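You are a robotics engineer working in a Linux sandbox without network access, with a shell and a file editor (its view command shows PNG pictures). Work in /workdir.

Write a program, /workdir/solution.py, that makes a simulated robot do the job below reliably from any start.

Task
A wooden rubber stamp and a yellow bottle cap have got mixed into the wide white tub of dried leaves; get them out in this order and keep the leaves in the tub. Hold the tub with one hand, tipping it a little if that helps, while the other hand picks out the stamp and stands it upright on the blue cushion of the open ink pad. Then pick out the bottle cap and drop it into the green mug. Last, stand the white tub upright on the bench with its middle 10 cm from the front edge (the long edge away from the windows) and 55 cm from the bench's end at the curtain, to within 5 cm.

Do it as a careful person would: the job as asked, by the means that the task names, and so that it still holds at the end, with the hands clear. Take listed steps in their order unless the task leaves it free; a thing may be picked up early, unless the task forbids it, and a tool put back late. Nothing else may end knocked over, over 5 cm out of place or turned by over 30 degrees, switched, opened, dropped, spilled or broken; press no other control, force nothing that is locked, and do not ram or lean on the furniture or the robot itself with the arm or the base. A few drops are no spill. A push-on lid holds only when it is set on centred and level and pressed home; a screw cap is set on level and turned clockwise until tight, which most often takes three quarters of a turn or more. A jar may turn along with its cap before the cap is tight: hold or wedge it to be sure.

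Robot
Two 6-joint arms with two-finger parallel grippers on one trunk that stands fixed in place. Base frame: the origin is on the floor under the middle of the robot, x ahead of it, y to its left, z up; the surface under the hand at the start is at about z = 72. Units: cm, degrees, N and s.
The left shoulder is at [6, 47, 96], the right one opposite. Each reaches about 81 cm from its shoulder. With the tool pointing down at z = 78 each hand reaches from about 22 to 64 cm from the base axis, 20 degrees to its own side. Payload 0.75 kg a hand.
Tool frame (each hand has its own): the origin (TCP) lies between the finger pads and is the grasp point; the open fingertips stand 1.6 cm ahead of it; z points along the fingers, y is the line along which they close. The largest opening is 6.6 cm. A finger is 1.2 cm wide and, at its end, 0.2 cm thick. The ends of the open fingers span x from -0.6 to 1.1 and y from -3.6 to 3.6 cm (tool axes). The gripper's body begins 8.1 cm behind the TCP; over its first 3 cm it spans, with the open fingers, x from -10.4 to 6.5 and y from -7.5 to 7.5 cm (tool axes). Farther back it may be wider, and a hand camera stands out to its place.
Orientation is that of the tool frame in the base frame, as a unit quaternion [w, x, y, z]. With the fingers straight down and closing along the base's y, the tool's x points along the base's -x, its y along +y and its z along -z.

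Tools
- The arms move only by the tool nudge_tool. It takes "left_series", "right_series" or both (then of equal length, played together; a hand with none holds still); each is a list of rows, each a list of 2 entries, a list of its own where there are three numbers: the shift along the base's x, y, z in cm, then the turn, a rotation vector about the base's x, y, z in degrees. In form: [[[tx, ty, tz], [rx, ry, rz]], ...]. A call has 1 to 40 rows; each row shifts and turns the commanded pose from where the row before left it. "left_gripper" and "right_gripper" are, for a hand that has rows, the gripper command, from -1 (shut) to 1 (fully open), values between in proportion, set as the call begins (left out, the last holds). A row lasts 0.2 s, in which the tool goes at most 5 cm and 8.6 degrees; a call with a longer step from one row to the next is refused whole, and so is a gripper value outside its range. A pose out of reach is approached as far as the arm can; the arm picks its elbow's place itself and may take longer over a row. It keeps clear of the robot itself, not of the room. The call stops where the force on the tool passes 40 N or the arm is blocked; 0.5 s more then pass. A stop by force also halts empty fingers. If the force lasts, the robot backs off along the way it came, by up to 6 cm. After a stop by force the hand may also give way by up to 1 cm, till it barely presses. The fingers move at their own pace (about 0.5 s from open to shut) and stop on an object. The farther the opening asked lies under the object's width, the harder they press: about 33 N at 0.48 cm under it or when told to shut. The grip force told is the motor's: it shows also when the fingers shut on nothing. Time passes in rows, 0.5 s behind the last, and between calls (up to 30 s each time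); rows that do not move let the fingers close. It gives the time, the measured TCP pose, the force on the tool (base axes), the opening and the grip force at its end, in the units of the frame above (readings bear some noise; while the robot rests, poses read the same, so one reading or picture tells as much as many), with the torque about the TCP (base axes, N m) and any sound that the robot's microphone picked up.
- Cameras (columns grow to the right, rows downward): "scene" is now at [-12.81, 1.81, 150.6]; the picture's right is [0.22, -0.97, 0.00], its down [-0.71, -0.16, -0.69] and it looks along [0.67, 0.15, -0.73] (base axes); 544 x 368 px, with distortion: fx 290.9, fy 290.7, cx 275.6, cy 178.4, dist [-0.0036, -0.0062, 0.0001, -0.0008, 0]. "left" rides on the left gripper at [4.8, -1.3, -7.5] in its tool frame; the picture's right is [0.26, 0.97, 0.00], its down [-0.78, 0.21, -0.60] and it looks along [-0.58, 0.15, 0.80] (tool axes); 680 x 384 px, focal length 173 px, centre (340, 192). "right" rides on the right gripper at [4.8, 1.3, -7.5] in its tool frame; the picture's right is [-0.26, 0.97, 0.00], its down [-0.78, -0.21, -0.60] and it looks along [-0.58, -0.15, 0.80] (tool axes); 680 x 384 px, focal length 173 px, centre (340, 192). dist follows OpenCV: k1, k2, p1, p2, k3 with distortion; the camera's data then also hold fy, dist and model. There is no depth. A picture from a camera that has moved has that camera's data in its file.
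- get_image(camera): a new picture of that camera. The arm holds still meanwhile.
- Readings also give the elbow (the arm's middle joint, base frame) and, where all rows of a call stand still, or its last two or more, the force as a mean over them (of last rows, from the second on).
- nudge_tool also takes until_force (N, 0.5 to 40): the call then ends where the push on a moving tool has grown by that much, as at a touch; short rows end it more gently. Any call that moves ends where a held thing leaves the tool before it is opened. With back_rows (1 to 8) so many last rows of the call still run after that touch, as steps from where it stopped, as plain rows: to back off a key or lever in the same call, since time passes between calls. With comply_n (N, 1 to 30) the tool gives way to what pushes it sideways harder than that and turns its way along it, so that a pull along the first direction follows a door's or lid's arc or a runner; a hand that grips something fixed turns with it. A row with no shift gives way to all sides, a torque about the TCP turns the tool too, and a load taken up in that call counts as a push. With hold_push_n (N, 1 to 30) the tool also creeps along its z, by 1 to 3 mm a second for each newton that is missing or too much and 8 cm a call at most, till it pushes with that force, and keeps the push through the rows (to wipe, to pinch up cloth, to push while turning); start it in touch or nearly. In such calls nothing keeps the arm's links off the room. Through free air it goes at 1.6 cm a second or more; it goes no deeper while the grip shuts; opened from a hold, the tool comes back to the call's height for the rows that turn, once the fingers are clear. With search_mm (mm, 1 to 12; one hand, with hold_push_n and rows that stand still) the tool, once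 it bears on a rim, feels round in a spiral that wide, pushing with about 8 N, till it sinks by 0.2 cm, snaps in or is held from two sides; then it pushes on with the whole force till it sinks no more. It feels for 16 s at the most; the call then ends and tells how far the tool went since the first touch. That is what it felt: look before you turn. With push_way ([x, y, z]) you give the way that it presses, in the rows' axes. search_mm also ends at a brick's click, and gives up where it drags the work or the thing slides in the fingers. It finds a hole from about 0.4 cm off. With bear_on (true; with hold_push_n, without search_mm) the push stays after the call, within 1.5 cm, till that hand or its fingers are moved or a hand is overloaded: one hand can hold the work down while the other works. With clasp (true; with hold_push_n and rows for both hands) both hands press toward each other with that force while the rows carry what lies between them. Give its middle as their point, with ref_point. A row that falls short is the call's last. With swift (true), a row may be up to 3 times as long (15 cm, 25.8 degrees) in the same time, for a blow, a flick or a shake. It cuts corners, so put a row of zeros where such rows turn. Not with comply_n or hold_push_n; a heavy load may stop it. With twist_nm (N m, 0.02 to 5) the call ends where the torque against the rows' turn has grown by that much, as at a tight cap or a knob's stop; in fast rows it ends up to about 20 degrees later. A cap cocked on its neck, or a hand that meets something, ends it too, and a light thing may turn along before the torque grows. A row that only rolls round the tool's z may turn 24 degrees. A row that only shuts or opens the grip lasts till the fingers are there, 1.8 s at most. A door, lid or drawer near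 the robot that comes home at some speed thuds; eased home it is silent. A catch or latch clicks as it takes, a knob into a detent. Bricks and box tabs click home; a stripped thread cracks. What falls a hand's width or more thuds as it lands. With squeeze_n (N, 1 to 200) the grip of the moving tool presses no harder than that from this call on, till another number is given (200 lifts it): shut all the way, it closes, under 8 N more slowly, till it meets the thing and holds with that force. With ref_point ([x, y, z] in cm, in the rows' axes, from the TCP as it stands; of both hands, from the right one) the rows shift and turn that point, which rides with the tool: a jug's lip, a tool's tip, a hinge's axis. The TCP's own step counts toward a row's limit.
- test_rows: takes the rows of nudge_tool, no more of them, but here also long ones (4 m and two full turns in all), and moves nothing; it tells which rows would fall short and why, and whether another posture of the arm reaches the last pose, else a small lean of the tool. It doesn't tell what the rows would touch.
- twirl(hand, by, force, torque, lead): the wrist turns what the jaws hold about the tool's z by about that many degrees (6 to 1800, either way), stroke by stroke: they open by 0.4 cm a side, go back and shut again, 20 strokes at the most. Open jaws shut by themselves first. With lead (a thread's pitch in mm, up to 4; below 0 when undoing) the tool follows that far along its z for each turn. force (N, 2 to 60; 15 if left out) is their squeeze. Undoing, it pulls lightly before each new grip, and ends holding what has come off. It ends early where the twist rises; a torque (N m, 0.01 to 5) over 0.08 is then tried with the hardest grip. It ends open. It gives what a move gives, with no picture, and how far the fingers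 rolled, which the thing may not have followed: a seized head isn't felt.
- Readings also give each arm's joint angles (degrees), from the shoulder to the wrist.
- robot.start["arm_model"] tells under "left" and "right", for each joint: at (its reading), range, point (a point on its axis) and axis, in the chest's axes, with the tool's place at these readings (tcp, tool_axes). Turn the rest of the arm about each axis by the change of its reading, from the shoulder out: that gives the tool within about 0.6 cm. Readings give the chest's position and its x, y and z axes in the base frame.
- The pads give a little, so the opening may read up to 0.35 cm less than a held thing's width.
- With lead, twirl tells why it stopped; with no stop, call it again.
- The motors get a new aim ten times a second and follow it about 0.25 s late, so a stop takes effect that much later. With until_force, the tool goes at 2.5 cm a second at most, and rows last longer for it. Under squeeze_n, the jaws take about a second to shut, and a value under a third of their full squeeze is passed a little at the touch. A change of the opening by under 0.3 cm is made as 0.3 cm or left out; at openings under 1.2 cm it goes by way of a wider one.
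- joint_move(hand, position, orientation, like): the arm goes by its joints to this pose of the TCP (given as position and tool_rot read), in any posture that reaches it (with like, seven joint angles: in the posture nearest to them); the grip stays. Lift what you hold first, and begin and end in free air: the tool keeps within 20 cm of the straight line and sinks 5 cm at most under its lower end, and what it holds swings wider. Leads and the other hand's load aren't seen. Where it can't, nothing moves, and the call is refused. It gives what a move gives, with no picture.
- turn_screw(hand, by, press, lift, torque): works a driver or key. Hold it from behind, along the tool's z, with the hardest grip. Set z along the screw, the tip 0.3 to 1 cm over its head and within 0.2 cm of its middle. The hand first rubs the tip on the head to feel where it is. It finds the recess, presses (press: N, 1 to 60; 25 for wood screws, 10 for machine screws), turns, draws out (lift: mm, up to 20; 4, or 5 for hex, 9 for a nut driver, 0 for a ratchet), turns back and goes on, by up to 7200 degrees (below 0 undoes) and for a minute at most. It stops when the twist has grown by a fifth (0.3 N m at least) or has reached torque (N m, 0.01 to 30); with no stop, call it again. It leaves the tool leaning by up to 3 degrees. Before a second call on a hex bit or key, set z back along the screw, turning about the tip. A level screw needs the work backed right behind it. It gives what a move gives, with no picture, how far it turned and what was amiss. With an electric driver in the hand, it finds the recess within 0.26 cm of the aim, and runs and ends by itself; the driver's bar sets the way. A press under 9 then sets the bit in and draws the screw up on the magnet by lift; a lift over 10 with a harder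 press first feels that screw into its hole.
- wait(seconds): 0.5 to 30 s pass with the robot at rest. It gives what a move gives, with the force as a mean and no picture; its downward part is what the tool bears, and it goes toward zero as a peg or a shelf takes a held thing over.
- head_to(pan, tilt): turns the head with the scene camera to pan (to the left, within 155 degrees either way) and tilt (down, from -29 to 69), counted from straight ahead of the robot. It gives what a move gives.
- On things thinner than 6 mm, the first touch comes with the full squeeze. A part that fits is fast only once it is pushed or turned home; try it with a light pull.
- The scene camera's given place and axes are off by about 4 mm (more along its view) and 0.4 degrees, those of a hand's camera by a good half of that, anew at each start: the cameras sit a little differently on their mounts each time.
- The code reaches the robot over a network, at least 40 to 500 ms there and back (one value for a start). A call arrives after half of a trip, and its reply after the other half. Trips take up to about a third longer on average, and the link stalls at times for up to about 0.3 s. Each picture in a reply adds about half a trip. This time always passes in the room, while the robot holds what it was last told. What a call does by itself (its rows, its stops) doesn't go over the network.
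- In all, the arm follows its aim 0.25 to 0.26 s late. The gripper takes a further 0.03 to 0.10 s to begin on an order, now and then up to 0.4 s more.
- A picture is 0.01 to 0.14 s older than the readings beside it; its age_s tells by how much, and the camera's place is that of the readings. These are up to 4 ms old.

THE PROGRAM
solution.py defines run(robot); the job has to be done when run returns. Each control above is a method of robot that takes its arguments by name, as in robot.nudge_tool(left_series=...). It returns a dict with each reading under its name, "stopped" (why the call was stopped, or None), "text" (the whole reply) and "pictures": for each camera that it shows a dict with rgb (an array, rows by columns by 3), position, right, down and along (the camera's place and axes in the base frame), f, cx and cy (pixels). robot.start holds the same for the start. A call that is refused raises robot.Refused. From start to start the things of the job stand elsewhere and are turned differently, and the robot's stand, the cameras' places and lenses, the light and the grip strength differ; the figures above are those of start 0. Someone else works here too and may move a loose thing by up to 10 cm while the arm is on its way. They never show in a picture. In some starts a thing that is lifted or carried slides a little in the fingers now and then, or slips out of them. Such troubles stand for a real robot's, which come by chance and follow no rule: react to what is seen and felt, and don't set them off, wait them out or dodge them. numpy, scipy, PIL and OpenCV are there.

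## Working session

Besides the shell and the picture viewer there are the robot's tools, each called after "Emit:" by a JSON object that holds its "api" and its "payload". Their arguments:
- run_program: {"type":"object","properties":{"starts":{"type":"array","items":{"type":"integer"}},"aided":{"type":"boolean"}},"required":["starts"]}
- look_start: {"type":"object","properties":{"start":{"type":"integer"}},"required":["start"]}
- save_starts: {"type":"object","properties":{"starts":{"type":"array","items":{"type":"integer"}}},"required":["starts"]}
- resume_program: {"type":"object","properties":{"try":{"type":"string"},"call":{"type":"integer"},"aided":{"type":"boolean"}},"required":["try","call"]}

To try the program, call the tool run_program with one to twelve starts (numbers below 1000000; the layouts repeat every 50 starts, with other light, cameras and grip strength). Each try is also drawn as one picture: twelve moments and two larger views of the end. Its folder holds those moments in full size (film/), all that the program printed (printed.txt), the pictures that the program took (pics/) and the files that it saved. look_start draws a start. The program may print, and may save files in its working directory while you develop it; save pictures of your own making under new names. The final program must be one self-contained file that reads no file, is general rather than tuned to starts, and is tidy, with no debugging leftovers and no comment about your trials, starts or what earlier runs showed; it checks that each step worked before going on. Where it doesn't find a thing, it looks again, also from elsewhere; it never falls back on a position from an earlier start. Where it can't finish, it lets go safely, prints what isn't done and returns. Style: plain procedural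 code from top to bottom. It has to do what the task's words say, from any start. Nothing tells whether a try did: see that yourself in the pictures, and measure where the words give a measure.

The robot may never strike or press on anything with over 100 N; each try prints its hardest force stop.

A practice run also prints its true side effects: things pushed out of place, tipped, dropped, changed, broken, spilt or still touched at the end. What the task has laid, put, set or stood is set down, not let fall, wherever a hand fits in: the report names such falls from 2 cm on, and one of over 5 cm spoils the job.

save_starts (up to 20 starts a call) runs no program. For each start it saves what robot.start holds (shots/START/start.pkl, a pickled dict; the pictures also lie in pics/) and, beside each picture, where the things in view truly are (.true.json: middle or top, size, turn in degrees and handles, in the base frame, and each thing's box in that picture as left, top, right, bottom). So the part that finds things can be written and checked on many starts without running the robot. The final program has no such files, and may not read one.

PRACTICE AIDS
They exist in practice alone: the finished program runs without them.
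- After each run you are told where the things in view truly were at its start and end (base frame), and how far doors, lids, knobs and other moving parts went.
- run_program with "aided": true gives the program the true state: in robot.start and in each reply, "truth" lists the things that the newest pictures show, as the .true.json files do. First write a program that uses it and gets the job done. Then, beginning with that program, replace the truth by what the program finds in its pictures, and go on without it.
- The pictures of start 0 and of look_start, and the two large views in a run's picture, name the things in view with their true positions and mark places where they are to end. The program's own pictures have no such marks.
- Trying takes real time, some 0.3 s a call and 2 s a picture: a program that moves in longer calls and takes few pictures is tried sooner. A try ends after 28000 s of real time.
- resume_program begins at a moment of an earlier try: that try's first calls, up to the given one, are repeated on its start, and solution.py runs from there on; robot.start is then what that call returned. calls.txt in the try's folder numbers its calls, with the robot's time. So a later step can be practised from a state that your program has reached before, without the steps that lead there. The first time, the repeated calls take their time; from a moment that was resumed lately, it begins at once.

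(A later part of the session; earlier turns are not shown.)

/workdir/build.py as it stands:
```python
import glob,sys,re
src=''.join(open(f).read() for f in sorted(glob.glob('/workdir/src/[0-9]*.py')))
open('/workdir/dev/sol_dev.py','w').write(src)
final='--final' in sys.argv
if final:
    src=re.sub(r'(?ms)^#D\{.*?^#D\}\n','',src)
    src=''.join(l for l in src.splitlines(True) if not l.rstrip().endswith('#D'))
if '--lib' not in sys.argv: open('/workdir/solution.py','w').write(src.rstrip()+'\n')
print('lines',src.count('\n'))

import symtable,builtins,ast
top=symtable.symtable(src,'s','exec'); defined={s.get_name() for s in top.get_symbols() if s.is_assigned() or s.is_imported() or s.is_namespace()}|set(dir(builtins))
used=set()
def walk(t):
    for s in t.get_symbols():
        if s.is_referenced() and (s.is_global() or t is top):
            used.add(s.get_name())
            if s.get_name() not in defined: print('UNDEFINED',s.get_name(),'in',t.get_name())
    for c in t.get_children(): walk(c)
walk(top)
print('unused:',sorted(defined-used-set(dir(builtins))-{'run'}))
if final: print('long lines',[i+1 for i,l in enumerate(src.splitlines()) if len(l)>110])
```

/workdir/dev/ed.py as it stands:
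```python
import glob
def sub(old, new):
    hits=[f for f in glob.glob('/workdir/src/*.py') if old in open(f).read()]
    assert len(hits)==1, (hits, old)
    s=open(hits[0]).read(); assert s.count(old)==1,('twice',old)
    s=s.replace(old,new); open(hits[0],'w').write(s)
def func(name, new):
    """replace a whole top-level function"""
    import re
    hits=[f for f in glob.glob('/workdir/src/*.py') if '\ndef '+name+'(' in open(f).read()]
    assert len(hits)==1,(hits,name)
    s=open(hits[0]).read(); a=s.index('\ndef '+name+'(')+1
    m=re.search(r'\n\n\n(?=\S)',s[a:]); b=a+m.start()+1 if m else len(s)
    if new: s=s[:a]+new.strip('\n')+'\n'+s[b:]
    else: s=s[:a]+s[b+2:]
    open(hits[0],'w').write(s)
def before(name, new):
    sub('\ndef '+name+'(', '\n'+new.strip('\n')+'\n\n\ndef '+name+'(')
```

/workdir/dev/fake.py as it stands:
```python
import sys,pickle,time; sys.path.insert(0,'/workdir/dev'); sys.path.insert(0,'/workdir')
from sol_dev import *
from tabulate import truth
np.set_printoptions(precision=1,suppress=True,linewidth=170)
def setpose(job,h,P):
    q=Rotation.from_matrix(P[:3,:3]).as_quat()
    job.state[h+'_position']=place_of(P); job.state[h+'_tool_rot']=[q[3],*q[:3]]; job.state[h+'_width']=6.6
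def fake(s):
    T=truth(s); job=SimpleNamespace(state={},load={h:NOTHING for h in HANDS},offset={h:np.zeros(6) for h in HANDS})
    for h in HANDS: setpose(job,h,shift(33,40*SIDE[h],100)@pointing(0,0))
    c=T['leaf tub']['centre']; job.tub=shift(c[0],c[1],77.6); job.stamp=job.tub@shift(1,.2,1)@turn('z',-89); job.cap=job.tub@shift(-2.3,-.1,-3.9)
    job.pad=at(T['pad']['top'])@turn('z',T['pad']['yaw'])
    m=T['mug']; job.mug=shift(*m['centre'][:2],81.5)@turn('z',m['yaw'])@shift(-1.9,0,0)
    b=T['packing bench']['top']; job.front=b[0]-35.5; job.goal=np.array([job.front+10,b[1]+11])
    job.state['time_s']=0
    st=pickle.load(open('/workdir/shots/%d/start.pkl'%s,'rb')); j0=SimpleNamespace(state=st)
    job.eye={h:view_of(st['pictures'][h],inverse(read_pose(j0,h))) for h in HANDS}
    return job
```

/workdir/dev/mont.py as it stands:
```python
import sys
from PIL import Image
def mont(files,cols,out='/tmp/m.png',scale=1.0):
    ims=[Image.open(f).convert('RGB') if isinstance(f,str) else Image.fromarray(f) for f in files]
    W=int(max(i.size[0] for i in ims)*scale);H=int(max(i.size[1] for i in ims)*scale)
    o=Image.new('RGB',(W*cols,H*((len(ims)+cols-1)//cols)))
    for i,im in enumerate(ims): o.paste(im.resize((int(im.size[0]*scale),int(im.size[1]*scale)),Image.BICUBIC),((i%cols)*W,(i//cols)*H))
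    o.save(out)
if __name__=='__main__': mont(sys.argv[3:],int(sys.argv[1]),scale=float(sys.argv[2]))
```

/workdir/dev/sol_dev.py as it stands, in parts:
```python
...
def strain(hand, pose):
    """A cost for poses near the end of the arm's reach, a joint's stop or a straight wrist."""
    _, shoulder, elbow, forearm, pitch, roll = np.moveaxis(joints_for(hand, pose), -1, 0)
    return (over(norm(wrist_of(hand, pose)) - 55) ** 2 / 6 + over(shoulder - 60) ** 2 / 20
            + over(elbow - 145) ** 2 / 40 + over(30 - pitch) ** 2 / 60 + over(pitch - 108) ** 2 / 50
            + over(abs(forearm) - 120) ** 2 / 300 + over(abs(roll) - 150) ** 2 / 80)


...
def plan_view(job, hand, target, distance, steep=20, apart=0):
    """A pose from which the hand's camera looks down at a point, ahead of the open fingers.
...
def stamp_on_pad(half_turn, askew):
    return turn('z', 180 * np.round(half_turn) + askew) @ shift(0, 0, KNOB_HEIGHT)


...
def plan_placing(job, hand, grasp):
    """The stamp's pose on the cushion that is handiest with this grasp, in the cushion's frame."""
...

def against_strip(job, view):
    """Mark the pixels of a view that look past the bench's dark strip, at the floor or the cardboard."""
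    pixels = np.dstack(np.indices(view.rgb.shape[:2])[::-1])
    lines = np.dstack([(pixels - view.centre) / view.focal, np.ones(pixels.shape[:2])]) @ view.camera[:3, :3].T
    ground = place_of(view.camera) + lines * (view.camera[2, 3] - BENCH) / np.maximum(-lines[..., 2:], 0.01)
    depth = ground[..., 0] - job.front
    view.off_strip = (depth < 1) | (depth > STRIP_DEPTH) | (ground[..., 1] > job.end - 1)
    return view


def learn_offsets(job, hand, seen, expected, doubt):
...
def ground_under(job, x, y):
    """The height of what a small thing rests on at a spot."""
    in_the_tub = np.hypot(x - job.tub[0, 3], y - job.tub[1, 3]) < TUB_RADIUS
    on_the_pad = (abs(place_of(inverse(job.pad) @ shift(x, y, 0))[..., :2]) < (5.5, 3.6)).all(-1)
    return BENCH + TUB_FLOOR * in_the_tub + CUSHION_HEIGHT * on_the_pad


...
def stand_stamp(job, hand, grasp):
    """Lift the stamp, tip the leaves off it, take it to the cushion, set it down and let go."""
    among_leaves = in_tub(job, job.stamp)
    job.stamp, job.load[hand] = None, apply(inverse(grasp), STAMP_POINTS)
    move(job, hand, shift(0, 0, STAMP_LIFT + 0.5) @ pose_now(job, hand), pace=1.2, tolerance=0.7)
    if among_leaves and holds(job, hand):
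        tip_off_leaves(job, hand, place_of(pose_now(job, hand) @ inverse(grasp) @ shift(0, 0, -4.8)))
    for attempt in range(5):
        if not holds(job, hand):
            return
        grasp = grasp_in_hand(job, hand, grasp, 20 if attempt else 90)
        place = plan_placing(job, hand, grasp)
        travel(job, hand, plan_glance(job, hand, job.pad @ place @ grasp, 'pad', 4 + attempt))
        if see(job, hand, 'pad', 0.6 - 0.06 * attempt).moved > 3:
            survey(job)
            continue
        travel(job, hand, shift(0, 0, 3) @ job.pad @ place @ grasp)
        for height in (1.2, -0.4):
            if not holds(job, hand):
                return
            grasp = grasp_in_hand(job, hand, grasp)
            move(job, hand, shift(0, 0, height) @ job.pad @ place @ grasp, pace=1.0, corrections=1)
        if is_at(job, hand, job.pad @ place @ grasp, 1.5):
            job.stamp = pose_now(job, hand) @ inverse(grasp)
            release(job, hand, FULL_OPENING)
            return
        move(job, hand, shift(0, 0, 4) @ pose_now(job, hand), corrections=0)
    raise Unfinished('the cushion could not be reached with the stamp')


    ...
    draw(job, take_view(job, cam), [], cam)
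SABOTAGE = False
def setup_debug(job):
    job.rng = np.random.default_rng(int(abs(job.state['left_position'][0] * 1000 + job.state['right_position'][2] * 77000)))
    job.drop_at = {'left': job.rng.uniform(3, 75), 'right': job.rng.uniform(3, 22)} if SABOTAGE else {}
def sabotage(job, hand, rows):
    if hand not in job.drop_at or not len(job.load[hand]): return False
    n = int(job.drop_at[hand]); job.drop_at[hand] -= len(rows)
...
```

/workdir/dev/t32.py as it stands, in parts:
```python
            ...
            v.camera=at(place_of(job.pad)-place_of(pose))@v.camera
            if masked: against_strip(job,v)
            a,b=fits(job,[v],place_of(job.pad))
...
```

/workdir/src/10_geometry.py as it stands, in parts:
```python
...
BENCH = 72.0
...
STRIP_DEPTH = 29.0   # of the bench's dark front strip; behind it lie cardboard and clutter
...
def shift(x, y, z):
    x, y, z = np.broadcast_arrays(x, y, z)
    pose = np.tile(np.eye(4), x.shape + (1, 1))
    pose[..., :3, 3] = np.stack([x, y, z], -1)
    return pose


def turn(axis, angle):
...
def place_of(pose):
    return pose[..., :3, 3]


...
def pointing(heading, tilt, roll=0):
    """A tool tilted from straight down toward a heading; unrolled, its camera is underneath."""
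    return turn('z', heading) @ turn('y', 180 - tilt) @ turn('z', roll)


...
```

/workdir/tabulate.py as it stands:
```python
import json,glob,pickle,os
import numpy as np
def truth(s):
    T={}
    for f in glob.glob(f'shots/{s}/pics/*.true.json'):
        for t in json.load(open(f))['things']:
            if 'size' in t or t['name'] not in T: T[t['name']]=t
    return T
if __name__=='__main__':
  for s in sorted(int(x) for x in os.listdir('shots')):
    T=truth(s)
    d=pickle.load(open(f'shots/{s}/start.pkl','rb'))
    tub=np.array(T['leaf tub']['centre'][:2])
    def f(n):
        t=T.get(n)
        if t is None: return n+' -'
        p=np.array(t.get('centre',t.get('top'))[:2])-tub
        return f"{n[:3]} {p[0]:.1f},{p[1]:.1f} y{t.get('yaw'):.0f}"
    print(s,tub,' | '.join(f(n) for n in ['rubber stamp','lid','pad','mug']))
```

View /tmp/m.png

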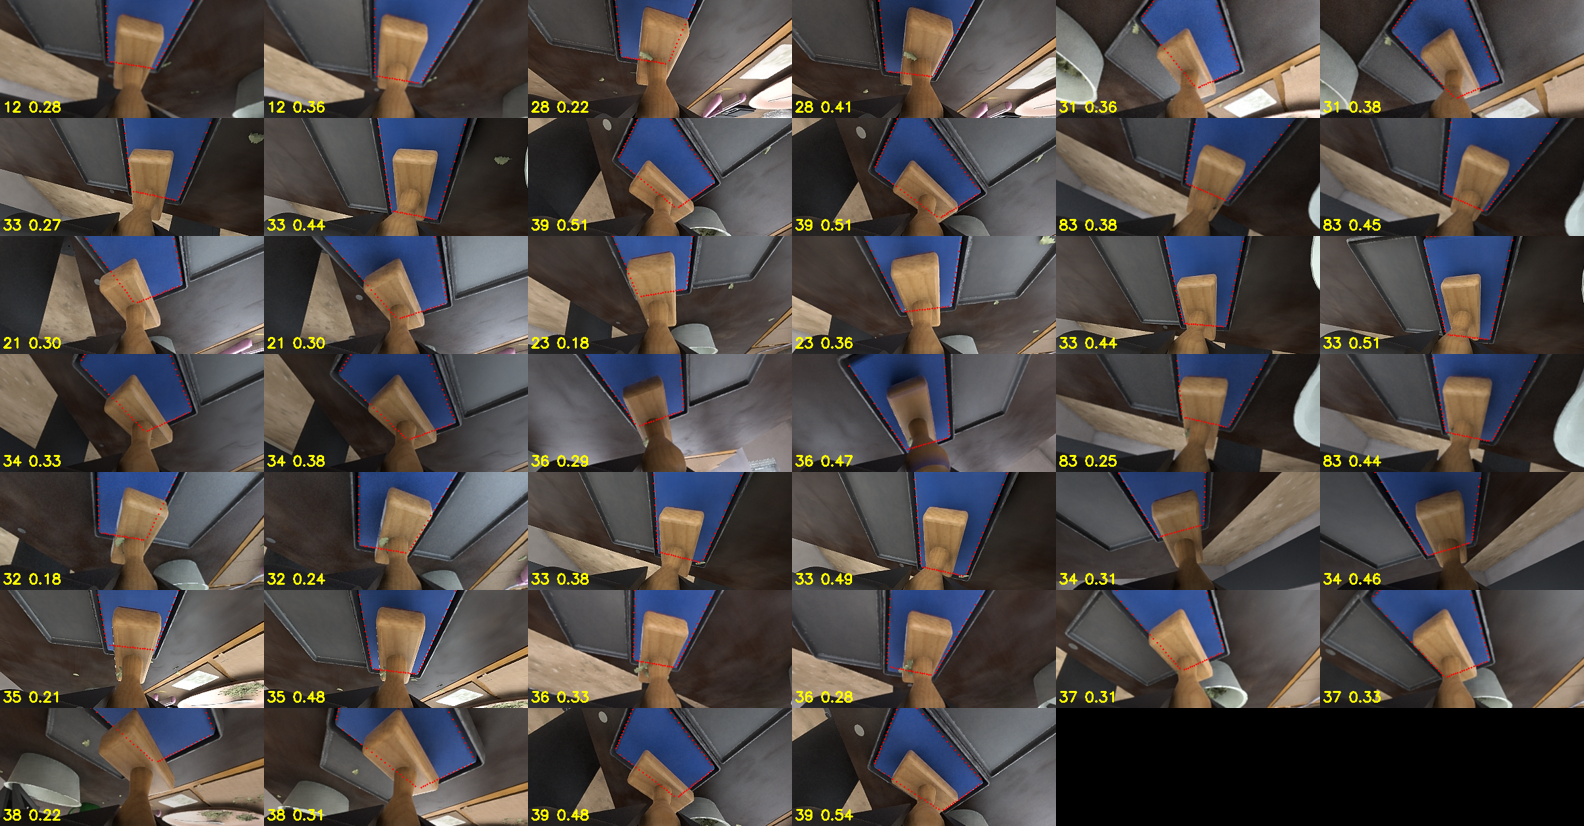

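```bash
cd /workdir; ls shots | sort -n | tr '\n' ' '; cat > dev/t34.py <<'E'
import sys,os; sys.path.insert(0,'/workdir/dev')
from fake import *
EXTRA={43:(54.3,24.1,-10,28),45:(48.4,23.1,49,23),46:(48.2,28.1,152,23),49:(25.4,17.5,-51,18)}
for s in [s for s in range(40) if os.path.exists('/workdir/shots/%d'%s)]+list(EXTRA):
    job=fake(s if s<40 else 0); job.end=job.goal[1]+55
    if s in EXTRA: x,y,a,job.front=EXTRA[s]; job.pad=shift(x,y,73.4)@turn('z',a)
    job.stamp=job.pad@stamp_on_pad(0,0); t=place_of(job.pad)
    setpose(job,'left',job.stamp@pointing(0,35)@shift(0,0,-7))
    P=plan_view(job,'left',t,13); eye=place_of(P@shift(4.8,0,-7.5)); k=np.r_[t[:2],79.6]; b=k+(k-eye)*7.6/(eye[2]-k[2])
    print(s,'pad depth %.1f y %.1f'%(t[0]-job.front,t[1]),'mug depth %.1f y %.1f'%(job.mug[0,3]-job.front,job.mug[1,3]),'front',job.front,'tub y',round(job.tub[1,3],1),'| eye',eye-t,'behind %.1f'%(b[0]-job.front),'strain %.1f'%strain('left',P))
E
timeout 500 python dev/t34.py
```

```text
0 1 2 3 4 5 6 7 8 9 10 11 12 13 14 15 16 17 18 19 20 21 22 23 24 25 26 27 28 29 30 31 32 33 34 35 36 37 38 39 0 pad depth 14.1 y 23.4 mug depth 16.1 y -29.8 front 28.0 tub y 1.1 | eye [ 6.9 -2.1 19.3] behind 10.1 strain 0.0
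1 pad depth 16.5 y 16.0 mug depth 20.2 y -32.6 front 23.0 tub y -3.9 | eye [ 6.9  1.9 19.4] behind 12.5 strain 0.0
2 pad depth 11.3 y 22.4 mug depth 20.4 y -30.2 front 18.0 tub y -3.9 | eye [-7.3  0.1 19.3] behind 15.5 strain 0.0
3 pad depth 11.8 y 13.9 mug depth 17.0 y -20.8 front 18.0 tub y 1.1 | eye [-7.2  0.8 19.3] behind 16.0 strain 0.0
4 pad depth 15.1 y 16.2 mug depth 23.9 y -18.6 front 18.0 tub y 1.1 | eye [ 2.   6.9 19.3] behind 13.9 strain 0.0
5 pad depth 22.7 y 23.0 mug depth 20.7 y -15.8 front 18.0 tub y 1.1 | eye [-3.4 -6.3 19.4] behind 24.7 strain 0.0
6 pad depth 18.2 y 21.1 mug depth 20.0 y -31.3 front 28.0 tub y -3.9 | eye [ 5.8 -4.3 19.3] behind 14.8 strain 0.0
7 pad depth 7.2 y 23.0 mug depth 4.9 y -17.4 front 23.0 tub y 1.1 | eye [-7.2 -1.  19.3] behind 11.4 strain 0.0
8 pad depth 13.7 y 26.8 mug depth 25.3 y -16.0 front 23.0 tub y 1.1 | eye [ 7.2 -0.3 19.3] behind 9.6 strain 0.0
9 pad depth 10.1 y 21.3 mug depth 23.1 y -21.5 front 23.0 tub y -3.9 | eye [ 7.  -1.5 19.3] behind 6.0 strain 0.0
10 pad depth 5.3 y 12.0 mug depth 6.7 y -17.6 front 18.0 tub y -3.9 | eye [-5.4  4.8 19.3] behind 8.4 strain 0.0
11 pad depth 22.7 y 38.6 mug depth 24.6 y -16.4 front 18.0 tub y 6.1 | eye [ 0.9 -7.1 19.4] behind 22.2 strain 0.0
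12 pad depth 11.8 y 22.1 mug depth 24.7 y -13.6 front 23.0 tub y 1.1 | eye [-4.8 -5.3 19.4] behind 14.6 strain 0.0
13 pad depth 21.3 y 39.1 mug depth 21.9 y -24.4 front 18.0 tub y 6.1 | eye [ 6.6 -2.9 19.3] behind 17.5 strain 0.0
14 pad depth 12.7 y 21.1 mug depth 9.8 y -10.7 front 18.0 tub y 6.1 | eye [-6.2 -3.5 19.3] behind 16.3 strain 0.0
15 pad depth 20.2 y 34.7 mug depth 14.9 y -19.2 front 28.0 tub y 6.1 | eye [ 6.7 -3.  19.3] behind 16.3 strain 0.0
16 pad depth 15.6 y 19.6 mug depth 17.5 y -23.2 front 23.0 tub y -3.9 | eye [ 5.9 -4.3 19.3] behind 12.2 strain 0.0
17 pad depth 21.1 y 18.5 mug depth 22.9 y -27.0 front 18.0 tub y -3.9 | eye [-5.5 -4.6 19.4] behind 24.3 strain 0.0
18 pad depth 15.2 y 29.0 mug depth 23.0 y -18.7 front 18.0 tub y 6.1 | eye [ 1.9 -6.9 19.3] behind 14.1 strain 0.0
19 pad depth 15.9 y 18.6 mug depth 10.9 y -20.2 front 23.0 tub y -3.9 | eye [-7.3  0.3 19.3] behind 20.1 strain 0.0
20 pad depth 24.4 y 36.8 mug depth 13.4 y -14.9 front 23.0 tub y 6.1 | eye [-1.3 -5.  20. ] behind 25.1 strain 0.0
21 pad depth 6.2 y 28.5 mug depth 27.7 y -21.4 front 28.0 tub y 6.1 | eye [-1.2  7.2 19.3] behind 6.9 strain 0.0
22 pad depth 6.7 y 22.0 mug depth 18.3 y -21.6 front 18.0 tub y 1.1 | eye [-7.2 -0.8 19.3] behind 10.9 strain 0.0
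23 pad depth 14.9 y 23.1 mug depth 13.2 y -25.4 front 28.0 tub y -3.9 | eye [ 3.3  6.3 19.4] behind 13.0 strain 0.0
24 pad depth 15.2 y 20.4 mug depth 20.6 y -25.7 front 23.0 tub y 1.1 | eye [-0.4 -7.1 19.4] behind 15.4 strain 0.0
25 pad depth 27.8 y 35.8 mug depth 21.6 y -12.9 front 23.0 tub y 6.1 | eye [ 4.8 -5.3 19.3] behind 25.0 strain 0.0
26 pad depth 20.4 y 15.6 mug depth 18.8 y -26.9 front 23.0 tub y -3.9 | eye [ 6.9 -1.8 19.4] behind 16.4 strain 0.0
27 pad depth 6.6 y 22.5 mug depth 8.5 y -14.8 front 23.0 tub y 1.1 | eye [ 4.   5.9 19.3] behind 4.3 strain 0.0
28 pad depth 17.8 y 19.9 mug depth 10.5 y -26.5 front 23.0 tub y -3.9 | eye [ 3.3 -6.4 19.3] behind 15.9 strain 0.0
29 pad depth 10.6 y 21.7 mug depth 25.5 y -24.3 front 18.0 tub y 6.1 | eye [-7.3  0.2 19.3] behind 14.8 strain 0.0
30 pad depth 26.4 y 33.2 mug depth 22.7 y -20.4 front 23.0 tub y 6.1 | eye [ 7.  -2.8 19.2] behind 22.3 strain 0.0
31 pad depth 22.8 y 17.0 mug depth 21.6 y -29.5 front 28.0 tub y -3.9 | eye [ 5.3  2.4 19.8] behind 19.8 strain 0.0
32 pad depth 17.6 y 18.9 mug depth 10.1 y -19.1 front 23.0 tub y 1.1 | eye [ 5.2  4.9 19.4] behind 14.6 strain 0.0
33 pad depth 9.6 y 17.6 mug depth 16.2 y -8.7 front 23.0 tub y 6.1 | eye [-6.8 -2.2 19.3] behind 13.5 strain 0.0
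34 pad depth 10.7 y 30.6 mug depth 22.8 y -29.6 front 23.0 tub y 1.1 | eye [-1.1  7.2 19.3] behind 11.4 strain 0.0
35 pad depth 19.8 y 27.9 mug depth 19.8 y -19.2 front 23.0 tub y 1.1 | eye [ 5.2 -5.  19.3] behind 16.8 strain 0.0
36 pad depth 10.2 y 23.4 mug depth 8.4 y -25.6 front 23.0 tub y 1.1 | eye [-5.7 -4.3 19.4] behind 13.5 strain 0.0
37 pad depth 15.5 y 17.4 mug depth 15.9 y -25.2 front 28.0 tub y 1.1 | eye [ 3.8 -6.1 19.3] behind 13.3 strain 0.0
38 pad depth 19.0 y 26.5 mug depth 22.8 y -20.9 front 23.0 tub y -3.9 | eye [ 6.8 -2.6 19.3] behind 15.0 strain 0.0
39 pad depth 8.8 y 16.5 mug depth 13.6 y -21.0 front 23.0 tub y 1.1 | eye [-7.2  0.7 19.3] behind 13.0 strain 0.0
43 pad depth 26.3 y 24.1 mug depth 16.1 y -29.8 front 28 tub y 1.1 | eye [ 1.9  5.1 19.9] behind 25.2 strain 0.0
45 pad depth 25.4 y 23.1 mug depth 21.1 y -29.8 front 23 tub y 1.1 | eye [ 0.6 -6.  19.7] behind 25.1 strain 0.0
46 pad depth 25.2 y 28.1 mug depth 21.1 y -29.8 front 23 tub y 1.1 | eye [ 6.7 -3.4 19.2] behind 21.3 strain 0.0
49 pad depth 7.4 y 17.5 mug depth 26.1 y -29.8 front 18 tub y 1.1 | eye [-7.2  1.7 19.3] behind 11.6 strain 0.0
```

```bash
cd /workdir; python - <<'E'
import sys; sys.path.insert(0,'/workdir/dev')
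from ed import *
func('against_strip','''def against_strip(job, view):
    """Mark the pixels of a view that look past the bench's dark strip, at the floor or the cardboard."""
    flat = (np.dstack(np.indices(view.rgb.shape[:2])[::-1]) - view.centre) / view.focal
    lines = np.dstack([flat, np.ones(flat.shape[:2])]) @ view.camera[:3, :3].T
    ground = place_of(view.camera) + lines * (view.camera[2, 3] - BENCH) / np.maximum(-lines[..., 2:], 0.01)
    x, y, _ = np.moveaxis(ground, -1, 0)
    beyond = (x < job.front + 1) | (x > job.front + STRIP_DEPTH) | (y > job.end - 1)
    view.off_strip = beyond & (ground_under(job, x, y) == BENCH)
    return view
''')
sub('''        place = plan_placing(job, hand, grasp)
''','''        place = plan_placing(job, hand, grasp)
        place = misplace(job) @ place  #D
''')
sub('''SABOTAGE = False
''','''SABOTAGE = False
MISPLACE = True
def misplace(job):
    first = not hasattr(job, 'misplaced'); job.misplaced = True
    return shift(2.8 * job.rng.choice([-1, 1]) * first * MISPLACE, 0, 0)
''')
E
python build.py; timeout 560 python dev/t32.py | grep -v "^    up.*FALLEN" | head -40
```

```text
lines 1673
unused: []
43 117 pad 0.73 
    up [ 0.9 -0.3] 4 sh 0.83 sc  488 | fallen sh 0.84 sc  495 => UP
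43 119 pad 0.70 
    up [ 0.9 -0.3] 5 sh 0.84 sc  544 | fallen sh 0.85 sc  560 => UP
43 135 pad 0.71 
    up [ 0.8 -0.2] 7 sh 0.84 sc  523 | fallen sh 0.84 sc  520 => UP
43 137 pad 0.82 
    up [ 0.7 -0.4] 11 sh 0.82 sc  830 | fallen sh 0.74 sc  835 => UP 
    up [ 0.7 -0.4] 11 sh 0.83 sc  823 | fallen sh 0.80 sc  751 => UP
43 148 pad 0.67 
    up [-2.2 -0.6] -3 sh 0.88 sc  730 | fallen sh 0.82 sc  779 => UP 
    up [-2.2 -0.6] -3 sh 0.88 sc  730 | fallen sh 0.82 sc  781 => UP
46 114 pad 0.72 
    up [-1.6  0.4] -2 sh 0.63 sc  295 | fallen sh 0.71 sc  295 => UP
46 117 pad 0.72 
    up [-1.6  0.4] 0 sh 0.70 sc  416 | fallen sh 0.65 sc  355 => UP
46 134 pad 0.57 
    up [-3.6 -0.6] 2 sh 0.60 sc  230 | fallen sh 0.74 sc  250 => UP
45 71 pad 0.69 
    up [-0.3 -0.2] 6 sh 0.85 sc  670 | fallen sh 0.86 sc  594 => UP 
    up [-0.3 -0.2] 6 sh 0.85 sc  670 | fallen sh 0.86 sc  594 => UP
45 198 pad 0.77 
    up [-0.3 -0.2] 7 sh 0.76 sc  474 | fallen sh 0.79 sc  506 => UP
45 200 pad 0.59 
    up [ 0.1 -0.1] 7 sh 0.71 sc  387 | fallen sh 0.73 sc  421 => UP
45 244 pad 0.60 
    up [-1.4  2.4] 1 sh 0.83 sc  663 | fallen sh 0.81 sc  762 => UP 
    up [-1.4  2.4] 1 sh 0.83 sc  663 | fallen sh 0.80 sc  759 => UP
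45 247 pad 0.45 
    up [-1.8  2.3] 2 sh 0.88 sc  664 | fallen sh 0.81 sc  626 => UP 
    up [-1.8  2.3] 2 sh 0.88 sc  664 | fallen sh 0.81 sc  626 => UP
```

Emit:
{"api": "run_program", "payload": {"starts": [43,45,46,25,10,11]}}

```text
start 43: the program ran to its end; ended at 589 s after 291 calls; force stops 1, the hardest at 40 N; side effects: none; picture: runs/048_start43/film.png
truly, at the start (base frame, cm): leaf tub middle [49.6, -3.9, 74.8], turned -90.0 degrees; rubber stamp middle [50.7, -3.7, 76.3], turned -89.0 degrees; pad top [54.3, 24.1, 73.4], turned -10.0 degrees; lid middle [47.3, -4.0, 73.0], turned -90.0 degrees; mug middle [55.7, -27.1, 76.8], turned -178.0 degrees; packing bench top [63.5, -16.0, 72.0], turned -90.0 degrees; ink pad middle [55.0, 27.6, 72.8], turned -10.0 degrees; unsealed tea bag middle [64.9, 16.3, 72.5], its own corners [[67.1, 20.3, 72.6], [61.7, 19.6, 72.6], [62.7, 12.6, 72.5], [68.1, 13.4, 72.5]], 100% lying open; crimping iron jaw middle [65.1, 0.7, 73.5], turned to 16.0 degrees (shut 16.0, open 0.0)
truly, at the end (base frame, cm): leaf tub middle [38.3, -4.8, 74.8], turned 133.0 degrees; rubber stamp middle [53.8, 24.8, 77.3], turned -6.0 degrees; pad top [53.3, 24.7, 73.4], turned -12.0 degrees; mug middle [55.7, -27.1, 76.8], turned -178.0 degrees; packing bench top [63.5, -16.0, 72.0], turned -90.0 degrees; ink pad middle [54.1, 28.2, 72.8], turned -12.0 degrees
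truly, parts that move: crimping iron jaw turns from 16 (shut) to 0 (open) degrees: 16 at the start, 16 to 16 on the way, 16 at the end; scale lid turns from 0 (shut) to 180 (open) degrees: 180 at the start, 180 to 180 on the way, 180 at the end; scale power key slides from 0 (shut) to 2 (open) mm: -0 at the start, -0 to -0 on the way, -0 at the end; scale tare key slides from 0 (shut) to 2 (open) mm: -0 at the start, -0 to -0 on the way, -0 at the end; crimping iron switch slides from 0 (shut) to 7 (open) mm: 7 at the start, 7 to 7 on the way, 7 at the end
Done: the stamp is on the cushion, the cap in the mug and the tub at its place.
time 588.8 pictures 67

start 45: the program ran to its end; ended at 394 s after 226 calls; force stops 0; side effects: none; picture: runs/048_start45/film.png
truly, at the start (base frame, cm): leaf tub middle [44.6, 1.1, 74.8], turned -90.0 degrees; rubber stamp middle [45.6, 1.3, 76.3], turned -89.0 degrees; pad top [48.4, 23.1, 73.4], turned 49.0 degrees; lid middle [42.3, 1.0, 73.0], turned -90.0 degrees; mug middle [33.0, -14.0, 76.7], turned -36.0 degrees; packing bench top [58.5, -11.0, 72.0], turned -90.0 degrees; ink pad middle [45.7, 25.5, 72.8], turned 49.0 degrees; unsealed tea bag middle [59.9, 21.3, 72.5], its own corners [[62.1, 25.3, 72.6], [56.7, 24.6, 72.6], [57.7, 17.6, 72.5], [63.1, 18.4, 72.5]], 100% lying open; crimping iron jaw middle [60.1, 5.7, 73.5], turned to 16.0 degrees (shut 16.0, open 0.0); mini crimping iron middle [63.2, 3.8, 73.5], turned 93.0 degrees
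truly, at the end (base frame, cm): leaf tub middle [33.1, -0.9, 74.8], turned -174.0 degrees; rubber stamp middle [48.4, 22.8, 77.3], turned -131.0 degrees; pad top [48.5, 23.1, 73.4], turned 49.0 degrees; mug middle [33.0, -14.0, 76.7], turned -36.0 degrees; packing bench top [58.5, -11.0, 72.0], turned -90.0 degrees; ink pad middle [45.7, 25.5, 72.8], turned 49.0 degrees; dried leaf middle [64.5, 44.8, 72.4], turned 15.0 degrees; crimping iron cord middle [65.2, -39.0, 72.9]; dried leaf middle [65.2, 39.4, 72.4], turned -15.0 degrees; unsealed tea bag middle [59.9, 21.3, 72.5], its own corners [[62.1, 25.3, 72.6], [56.7, 24.6, 72.6], [57.7, 17.6, 72.5], [63.1, 18.4, 72.5]], 100% lying open; leaf sack middle [72.7, -25.7, 90.8], turned -90.0 degrees
truly, parts that move: crimping iron jaw turns from 16 (shut) to 0 (open) degrees: 16 at the start, 16 to 16 on the way, 16 at the end; scale lid turns from 0 (shut) to 180 (open) degrees: 180 at the start, 180 to 180 on the way, 180 at the end; scale power key slides from 0 (shut) to 2 (open) mm: -0 at the start, -0 to -0 on the way, -0 at the end; scale tare key slides from 0 (shut) to 2 (open) mm: -0 at the start, -0 to -0 on the way, -0 at the end; crimping iron switch slides from 0 (shut) to 7 (open) mm: 7 at the start, 7 to 7 on the way, 7 at the end
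Done: the stamp is on the cushion, the cap in the mug and the tub at its place.
time 394.2 pictures 57

start 46: the program ran to its end; ended at 617 s after 308 calls; force stops 0; side effects: none; picture: runs/048_start46/film.png
truly, at the start (base frame, cm): leaf tub middle [44.6, 1.1, 74.8], turned -90.0 degrees; rubber stamp middle [45.6, 1.3, 76.3], turned -89.0 degrees; pad top [48.2, 28.1, 73.4], turned 152.0 degrees; lid middle [42.3, 1.0, 73.0], turned -90.0 degrees; mug middle [38.8, -15.6, 76.7], turned 130.0 degrees; packing bench top [58.5, -11.0, 72.0], turned -90.0 degrees; ink pad middle [46.5, 24.9, 72.8], turned 152.0 degrees; unsealed tea bag middle [59.9, 21.3, 72.5], its own corners [[62.1, 25.3, 72.6], [56.7, 24.6, 72.6], [57.7, 17.7, 72.5], [63.1, 18.4, 72.5]], 100% lying open; crimping iron jaw middle [60.1, 5.7, 73.5], turned to 16.0 degrees (shut 16.0, open 0.0); mini crimping iron middle [63.2, 3.8, 73.5], turned 93.0 degrees
truly, at the end (base frame, cm): leaf tub middle [32.8, 1.4, 74.8], turned 25.0 degrees; rubber stamp middle [48.6, 28.3, 77.3], turned -26.0 degrees; pad top [48.2, 28.1, 73.4], turned 152.0 degrees; mug middle [35.8, -10.8, 76.7], turned 132.0 degrees; packing bench top [58.5, -11.0, 72.0], turned -90.0 degrees; ink pad middle [46.5, 24.9, 72.8], turned 152.0 degrees; dried leaf middle [64.5, 44.8, 72.4], turned 15.0 degrees; dried leaf middle [65.1, 39.4, 72.4], turned -15.0 degrees; crimping iron cord middle [65.3, -39.0, 72.9]; unsealed tea bag middle [59.9, 21.3, 72.5], its own corners [[62.1, 25.3, 72.6], [56.7, 24.6, 72.6], [57.7, 17.7, 72.5], [63.1, 18.4, 72.5]], 100% lying open; leaf sack middle [72.7, -25.7, 90.8], turned -90.0 degrees
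truly, parts that move: crimping iron jaw turns from 16 (shut) to 0 (open) degrees: 16 at the start, 16 to 16 on the way, 16 at the end; scale lid turns from 0 (shut) to 180 (open) degrees: 180 at the start, 180 to 180 on the way, 180 at the end; crimping iron switch slides from 0 (shut) to 7 (open) mm: 7 at the start, 7 to 7 on the way, 7 at the end; scale power key slides from 0 (shut) to 2 (open) mm: -0 at the start, -0 to -0 on the way, -0 at the end; scale tare key slides from 0 (shut) to 2 (open) mm: -0 at the start, -0 to -0 on the way, -0 at the end
Done: the stamp is on the cushion, the cap in the mug and the tub at its place.
time 617.0 pictures 75

start 25: the program ran to its end; ended at 430 s after 212 calls; force stops 0; side effects: none; picture: runs/048_start25/film.png
truly, at the start (base frame, cm): leaf tub middle [44.6, 6.1, 74.8], turned -90.0 degrees; rubber stamp middle [45.6, 6.3, 76.3], turned -89.0 degrees; pad top [50.8, 35.8, 73.4], turned 96.0 degrees; lid middle [42.3, 6.0, 73.0], turned -90.0 degrees; mug middle [45.7, -11.4, 76.7], turned 54.0 degrees; packing bench top [58.5, -6.0, 72.0], turned -90.0 degrees; ink pad middle [47.2, 35.4, 72.8], turned 96.0 degrees; crimping iron jaw middle [60.1, 10.7, 73.5], turned to 16.0 degrees (shut 16.0, open 0.0); unsealed tea bag middle [59.9, 26.3, 72.5], its own corners [[62.1, 30.3, 72.6], [56.7, 29.6, 72.6], [57.7, 22.7, 72.5], [63.1, 23.4, 72.5]], 100% lying open; mini crimping iron middle [63.2, 8.8, 73.5], turned 93.0 degrees; leaf sack middle [72.7, -20.7, 90.8], turned -90.0 degrees
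truly, at the end (base frame, cm): leaf tub middle [33.9, 6.7, 74.8], turned -170.0 degrees; rubber stamp middle [51.1, 35.8, 77.3], turned -84.0 degrees; pad top [50.8, 35.8, 73.4], turned 96.0 degrees; mug middle [45.7, -11.4, 76.7], turned 54.0 degrees; packing bench top [58.5, -6.0, 72.0], turned -90.0 degrees; ink pad middle [47.2, 35.4, 72.8], turned 96.0 degrees; unsealed tea bag middle [59.9, 26.3, 72.5], its own corners [[62.1, 30.3, 72.6], [56.7, 29.6, 72.6], [57.7, 22.7, 72.5], [63.1, 23.4, 72.5]], 100% lying open; dried leaf middle [65.1, 44.4, 72.4], turned -15.0 degrees; dried leaf middle [58.6, 18.8, 72.4], turned 8.0 degrees; crimping iron cord middle [65.3, -34.0, 72.9]
truly, parts that move: crimping iron jaw turns from 16 (shut) to 0 (open) degrees: 16 at the start, 16 to 16 on the way, 16 at the end; scale lid turns from 0 (shut) to 180 (open) degrees: 180 at the start, 180 to 180 on the way, 180 at the end; crimping iron switch slides from 0 (shut) to 7 (open) mm: 7 at the start, 7 to 7 on the way, 7 at the end; scale power key slides from 0 (shut) to 2 (open) mm: -0 at the start, -0 to -0 on the way, -0 at the end; scale tare key slides from 0 (shut) to 2 (open) mm: -0 at the start, -0 to -0 on the way, -0 at the end
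Done: the stamp is on the cushion, the cap in the mug and the tub at its place.
time 430.3 pictures 54

start 10: the program ran to its end; ended at 445 s after 240 calls; force stops 0; side effects: none; picture: runs/048_start10/film.png
truly, at the start (base frame, cm): leaf tub middle [39.6, -3.9, 74.8], turned -90.0 degrees; rubber stamp middle [40.6, -3.7, 76.3], turned -89.0 degrees; pad top [23.3, 12.0, 73.4], turned -63.0 degrees; lid middle [37.3, -4.0, 73.0], turned -90.0 degrees; mug middle [24.5, -19.5, 76.7], turned -96.0 degrees; packing bench top [53.5, -16.0, 72.0], turned -90.0 degrees; ink pad middle [26.5, 13.6, 72.8], turned -63.0 degrees; unsealed tea bag middle [54.9, 16.3, 72.5], its own corners [[57.1, 20.3, 72.6], [51.7, 19.6, 72.6], [52.7, 12.6, 72.5], [58.1, 13.4, 72.5]], 100% lying open; crimping iron jaw middle [55.1, 0.7, 73.5], turned to 16.0 degrees (shut 16.0, open 0.0); mini crimping iron middle [58.2, -1.2, 73.5], turned 93.0 degrees
truly, at the end (base frame, cm): leaf tub middle [27.9, -5.4, 74.8], turned -160.0 degrees; rubber stamp middle [23.6, 12.2, 77.3], turned -61.0 degrees; pad top [23.3, 11.9, 73.4], turned -63.0 degrees; lid middle [25.6, -18.5, 73.3], turned -123.0 degrees; mug middle [24.5, -19.5, 76.7], turned -96.0 degrees; packing bench top [53.5, -16.0, 72.0], turned -90.0 degrees; dried leaf middle [59.5, 39.8, 72.4], turned 15.0 degrees; crimping iron cord middle [60.2, -44.0, 72.9]; leaf sack middle [67.7, -30.7, 90.8], turned -90.0 degrees; ink pad middle [26.5, 13.6, 72.8], turned -63.0 degrees; unsealed tea bag middle [54.9, 16.3, 72.5], its own corners [[57.1, 20.3, 72.6], [51.7, 19.6, 72.6], [52.7, 12.6, 72.5], [58.1, 13.4, 72.5]], 100% lying open; dried leaf middle [67.1, 40.4, 72.4], turned -28.0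 degrees
truly, parts that move: crimping iron jaw turns from 16 (shut) to 0 (open) degrees: 16 at the start, 16 to 16 on the way, 16 at the end; scale lid turns from 0 (shut) to 180 (open) degrees: 180 at the start, 180 to 180 on the way, 180 at the end; scale power key slides from 0 (shut) to 2 (open) mm: -0 at the start, -0 to -0 on the way, -0 at the end; scale tare key slides from 0 (shut) to 2 (open) mm: -0 at the start, -0 to -0 on the way, -0 at the end; crimping iron switch slides from 0 (shut) to 7 (open) mm: 7 at the start, 7 to 7 on the way, 7 at the end
Done: the stamp is on the cushion, the cap in the mug and the tub at its place.
time 445.0 pictures 61

start 11: the program ran to its end; ended at 340 s after 211 calls; force stops 0; side effects: none; picture: runs/048_start11/film.png
truly, at the start (base frame, cm): leaf tub middle [39.6, 6.1, 74.8], turned -90.0 degrees; rubber stamp middle [40.6, 6.3, 76.3], turned -89.0 degrees; pad top [40.7, 38.6, 73.4], turned 79.0 degrees; lid middle [37.3, 6.0, 73.0], turned -90.0 degrees; mug middle [44.4, -16.9, 76.7], turned -14.0 degrees; packing bench top [53.5, -6.0, 72.0], turned -90.0 degrees; leaf sack middle [67.7, -20.7, 90.8], turned -90.0 degrees; ink pad middle [37.1, 39.3, 72.8], turned 79.0 degrees; crimping iron jaw middle [55.1, 10.7, 73.5], turned to 16.0 degrees (shut 16.0, open 0.0); mini crimping iron middle [58.2, 8.8, 73.5], turned 93.0 degrees; scale lid middle [65.8, 2.3, 73.9], turned to 180.0 degrees (shut 0.0, open 180.0); unsealed tea bag middle [54.9, 26.3, 72.5], its own corners [[57.1, 30.3, 72.6], [51.7, 29.6, 72.6], [52.7, 22.7, 72.5], [58.1, 23.4, 72.5]], 100% lying open
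truly, at the end (base frame, cm): leaf tub middle [28.7, 5.0, 74.8], turned -120.0 degrees; rubber stamp middle [40.4, 38.4, 77.3], turned -99.0 degrees; pad top [40.7, 38.6, 73.4], turned 79.0 degrees; mug middle [44.4, -16.9, 76.7], turned -14.0 degrees; packing bench top [53.5, -6.0, 72.0], turned -90.0 degrees; ink pad middle [37.2, 39.3, 72.8], turned 79.0 degrees; unsealed tea bag middle [54.9, 26.3, 72.5], its own corners [[57.1, 30.3, 72.6], [51.7, 29.6, 72.6], [52.7, 22.7, 72.5], [58.1, 23.4, 72.5]], 100% lying open; crimping iron cord middle [60.3, -34.0, 72.9]; leaf sack middle [67.7, -20.7, 90.8], turned -90.0 degrees; crimping iron plug middle [60.0, -65.5, 76.4], turned -180.0 degrees; crimping iron jaw middle [55.1, 10.7, 73.5], turned to 16.0 degrees (shut 16.0, open 0.0)
truly, parts that move: crimping iron jaw turns from 16 (shut) to 0 (open) degrees: 16 at the start, 16 to 16 on the way, 16 at the end; scale lid turns from 0 (shut) to 180 (open) degrees: 180 at the start, 180 to 180 on the way, 180 at the end; scale power key slides from 0 (shut) to 2 (open) mm: -0 at the start, -0 to -0 on the way, -0 at the end; scale tare key slides from 0 (shut) to 2 (open) mm: -0 at the start, -0 to -0 on the way, -0 at the end; crimping iron switch slides from 0 (shut) to 7 (open) mm: 7 at the start, 7 to 7 on the way, 7 at the end
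Done: the stamp is on the cushion, the cap in the mug and the tub at its place.
time 340.0 pictures 54
```

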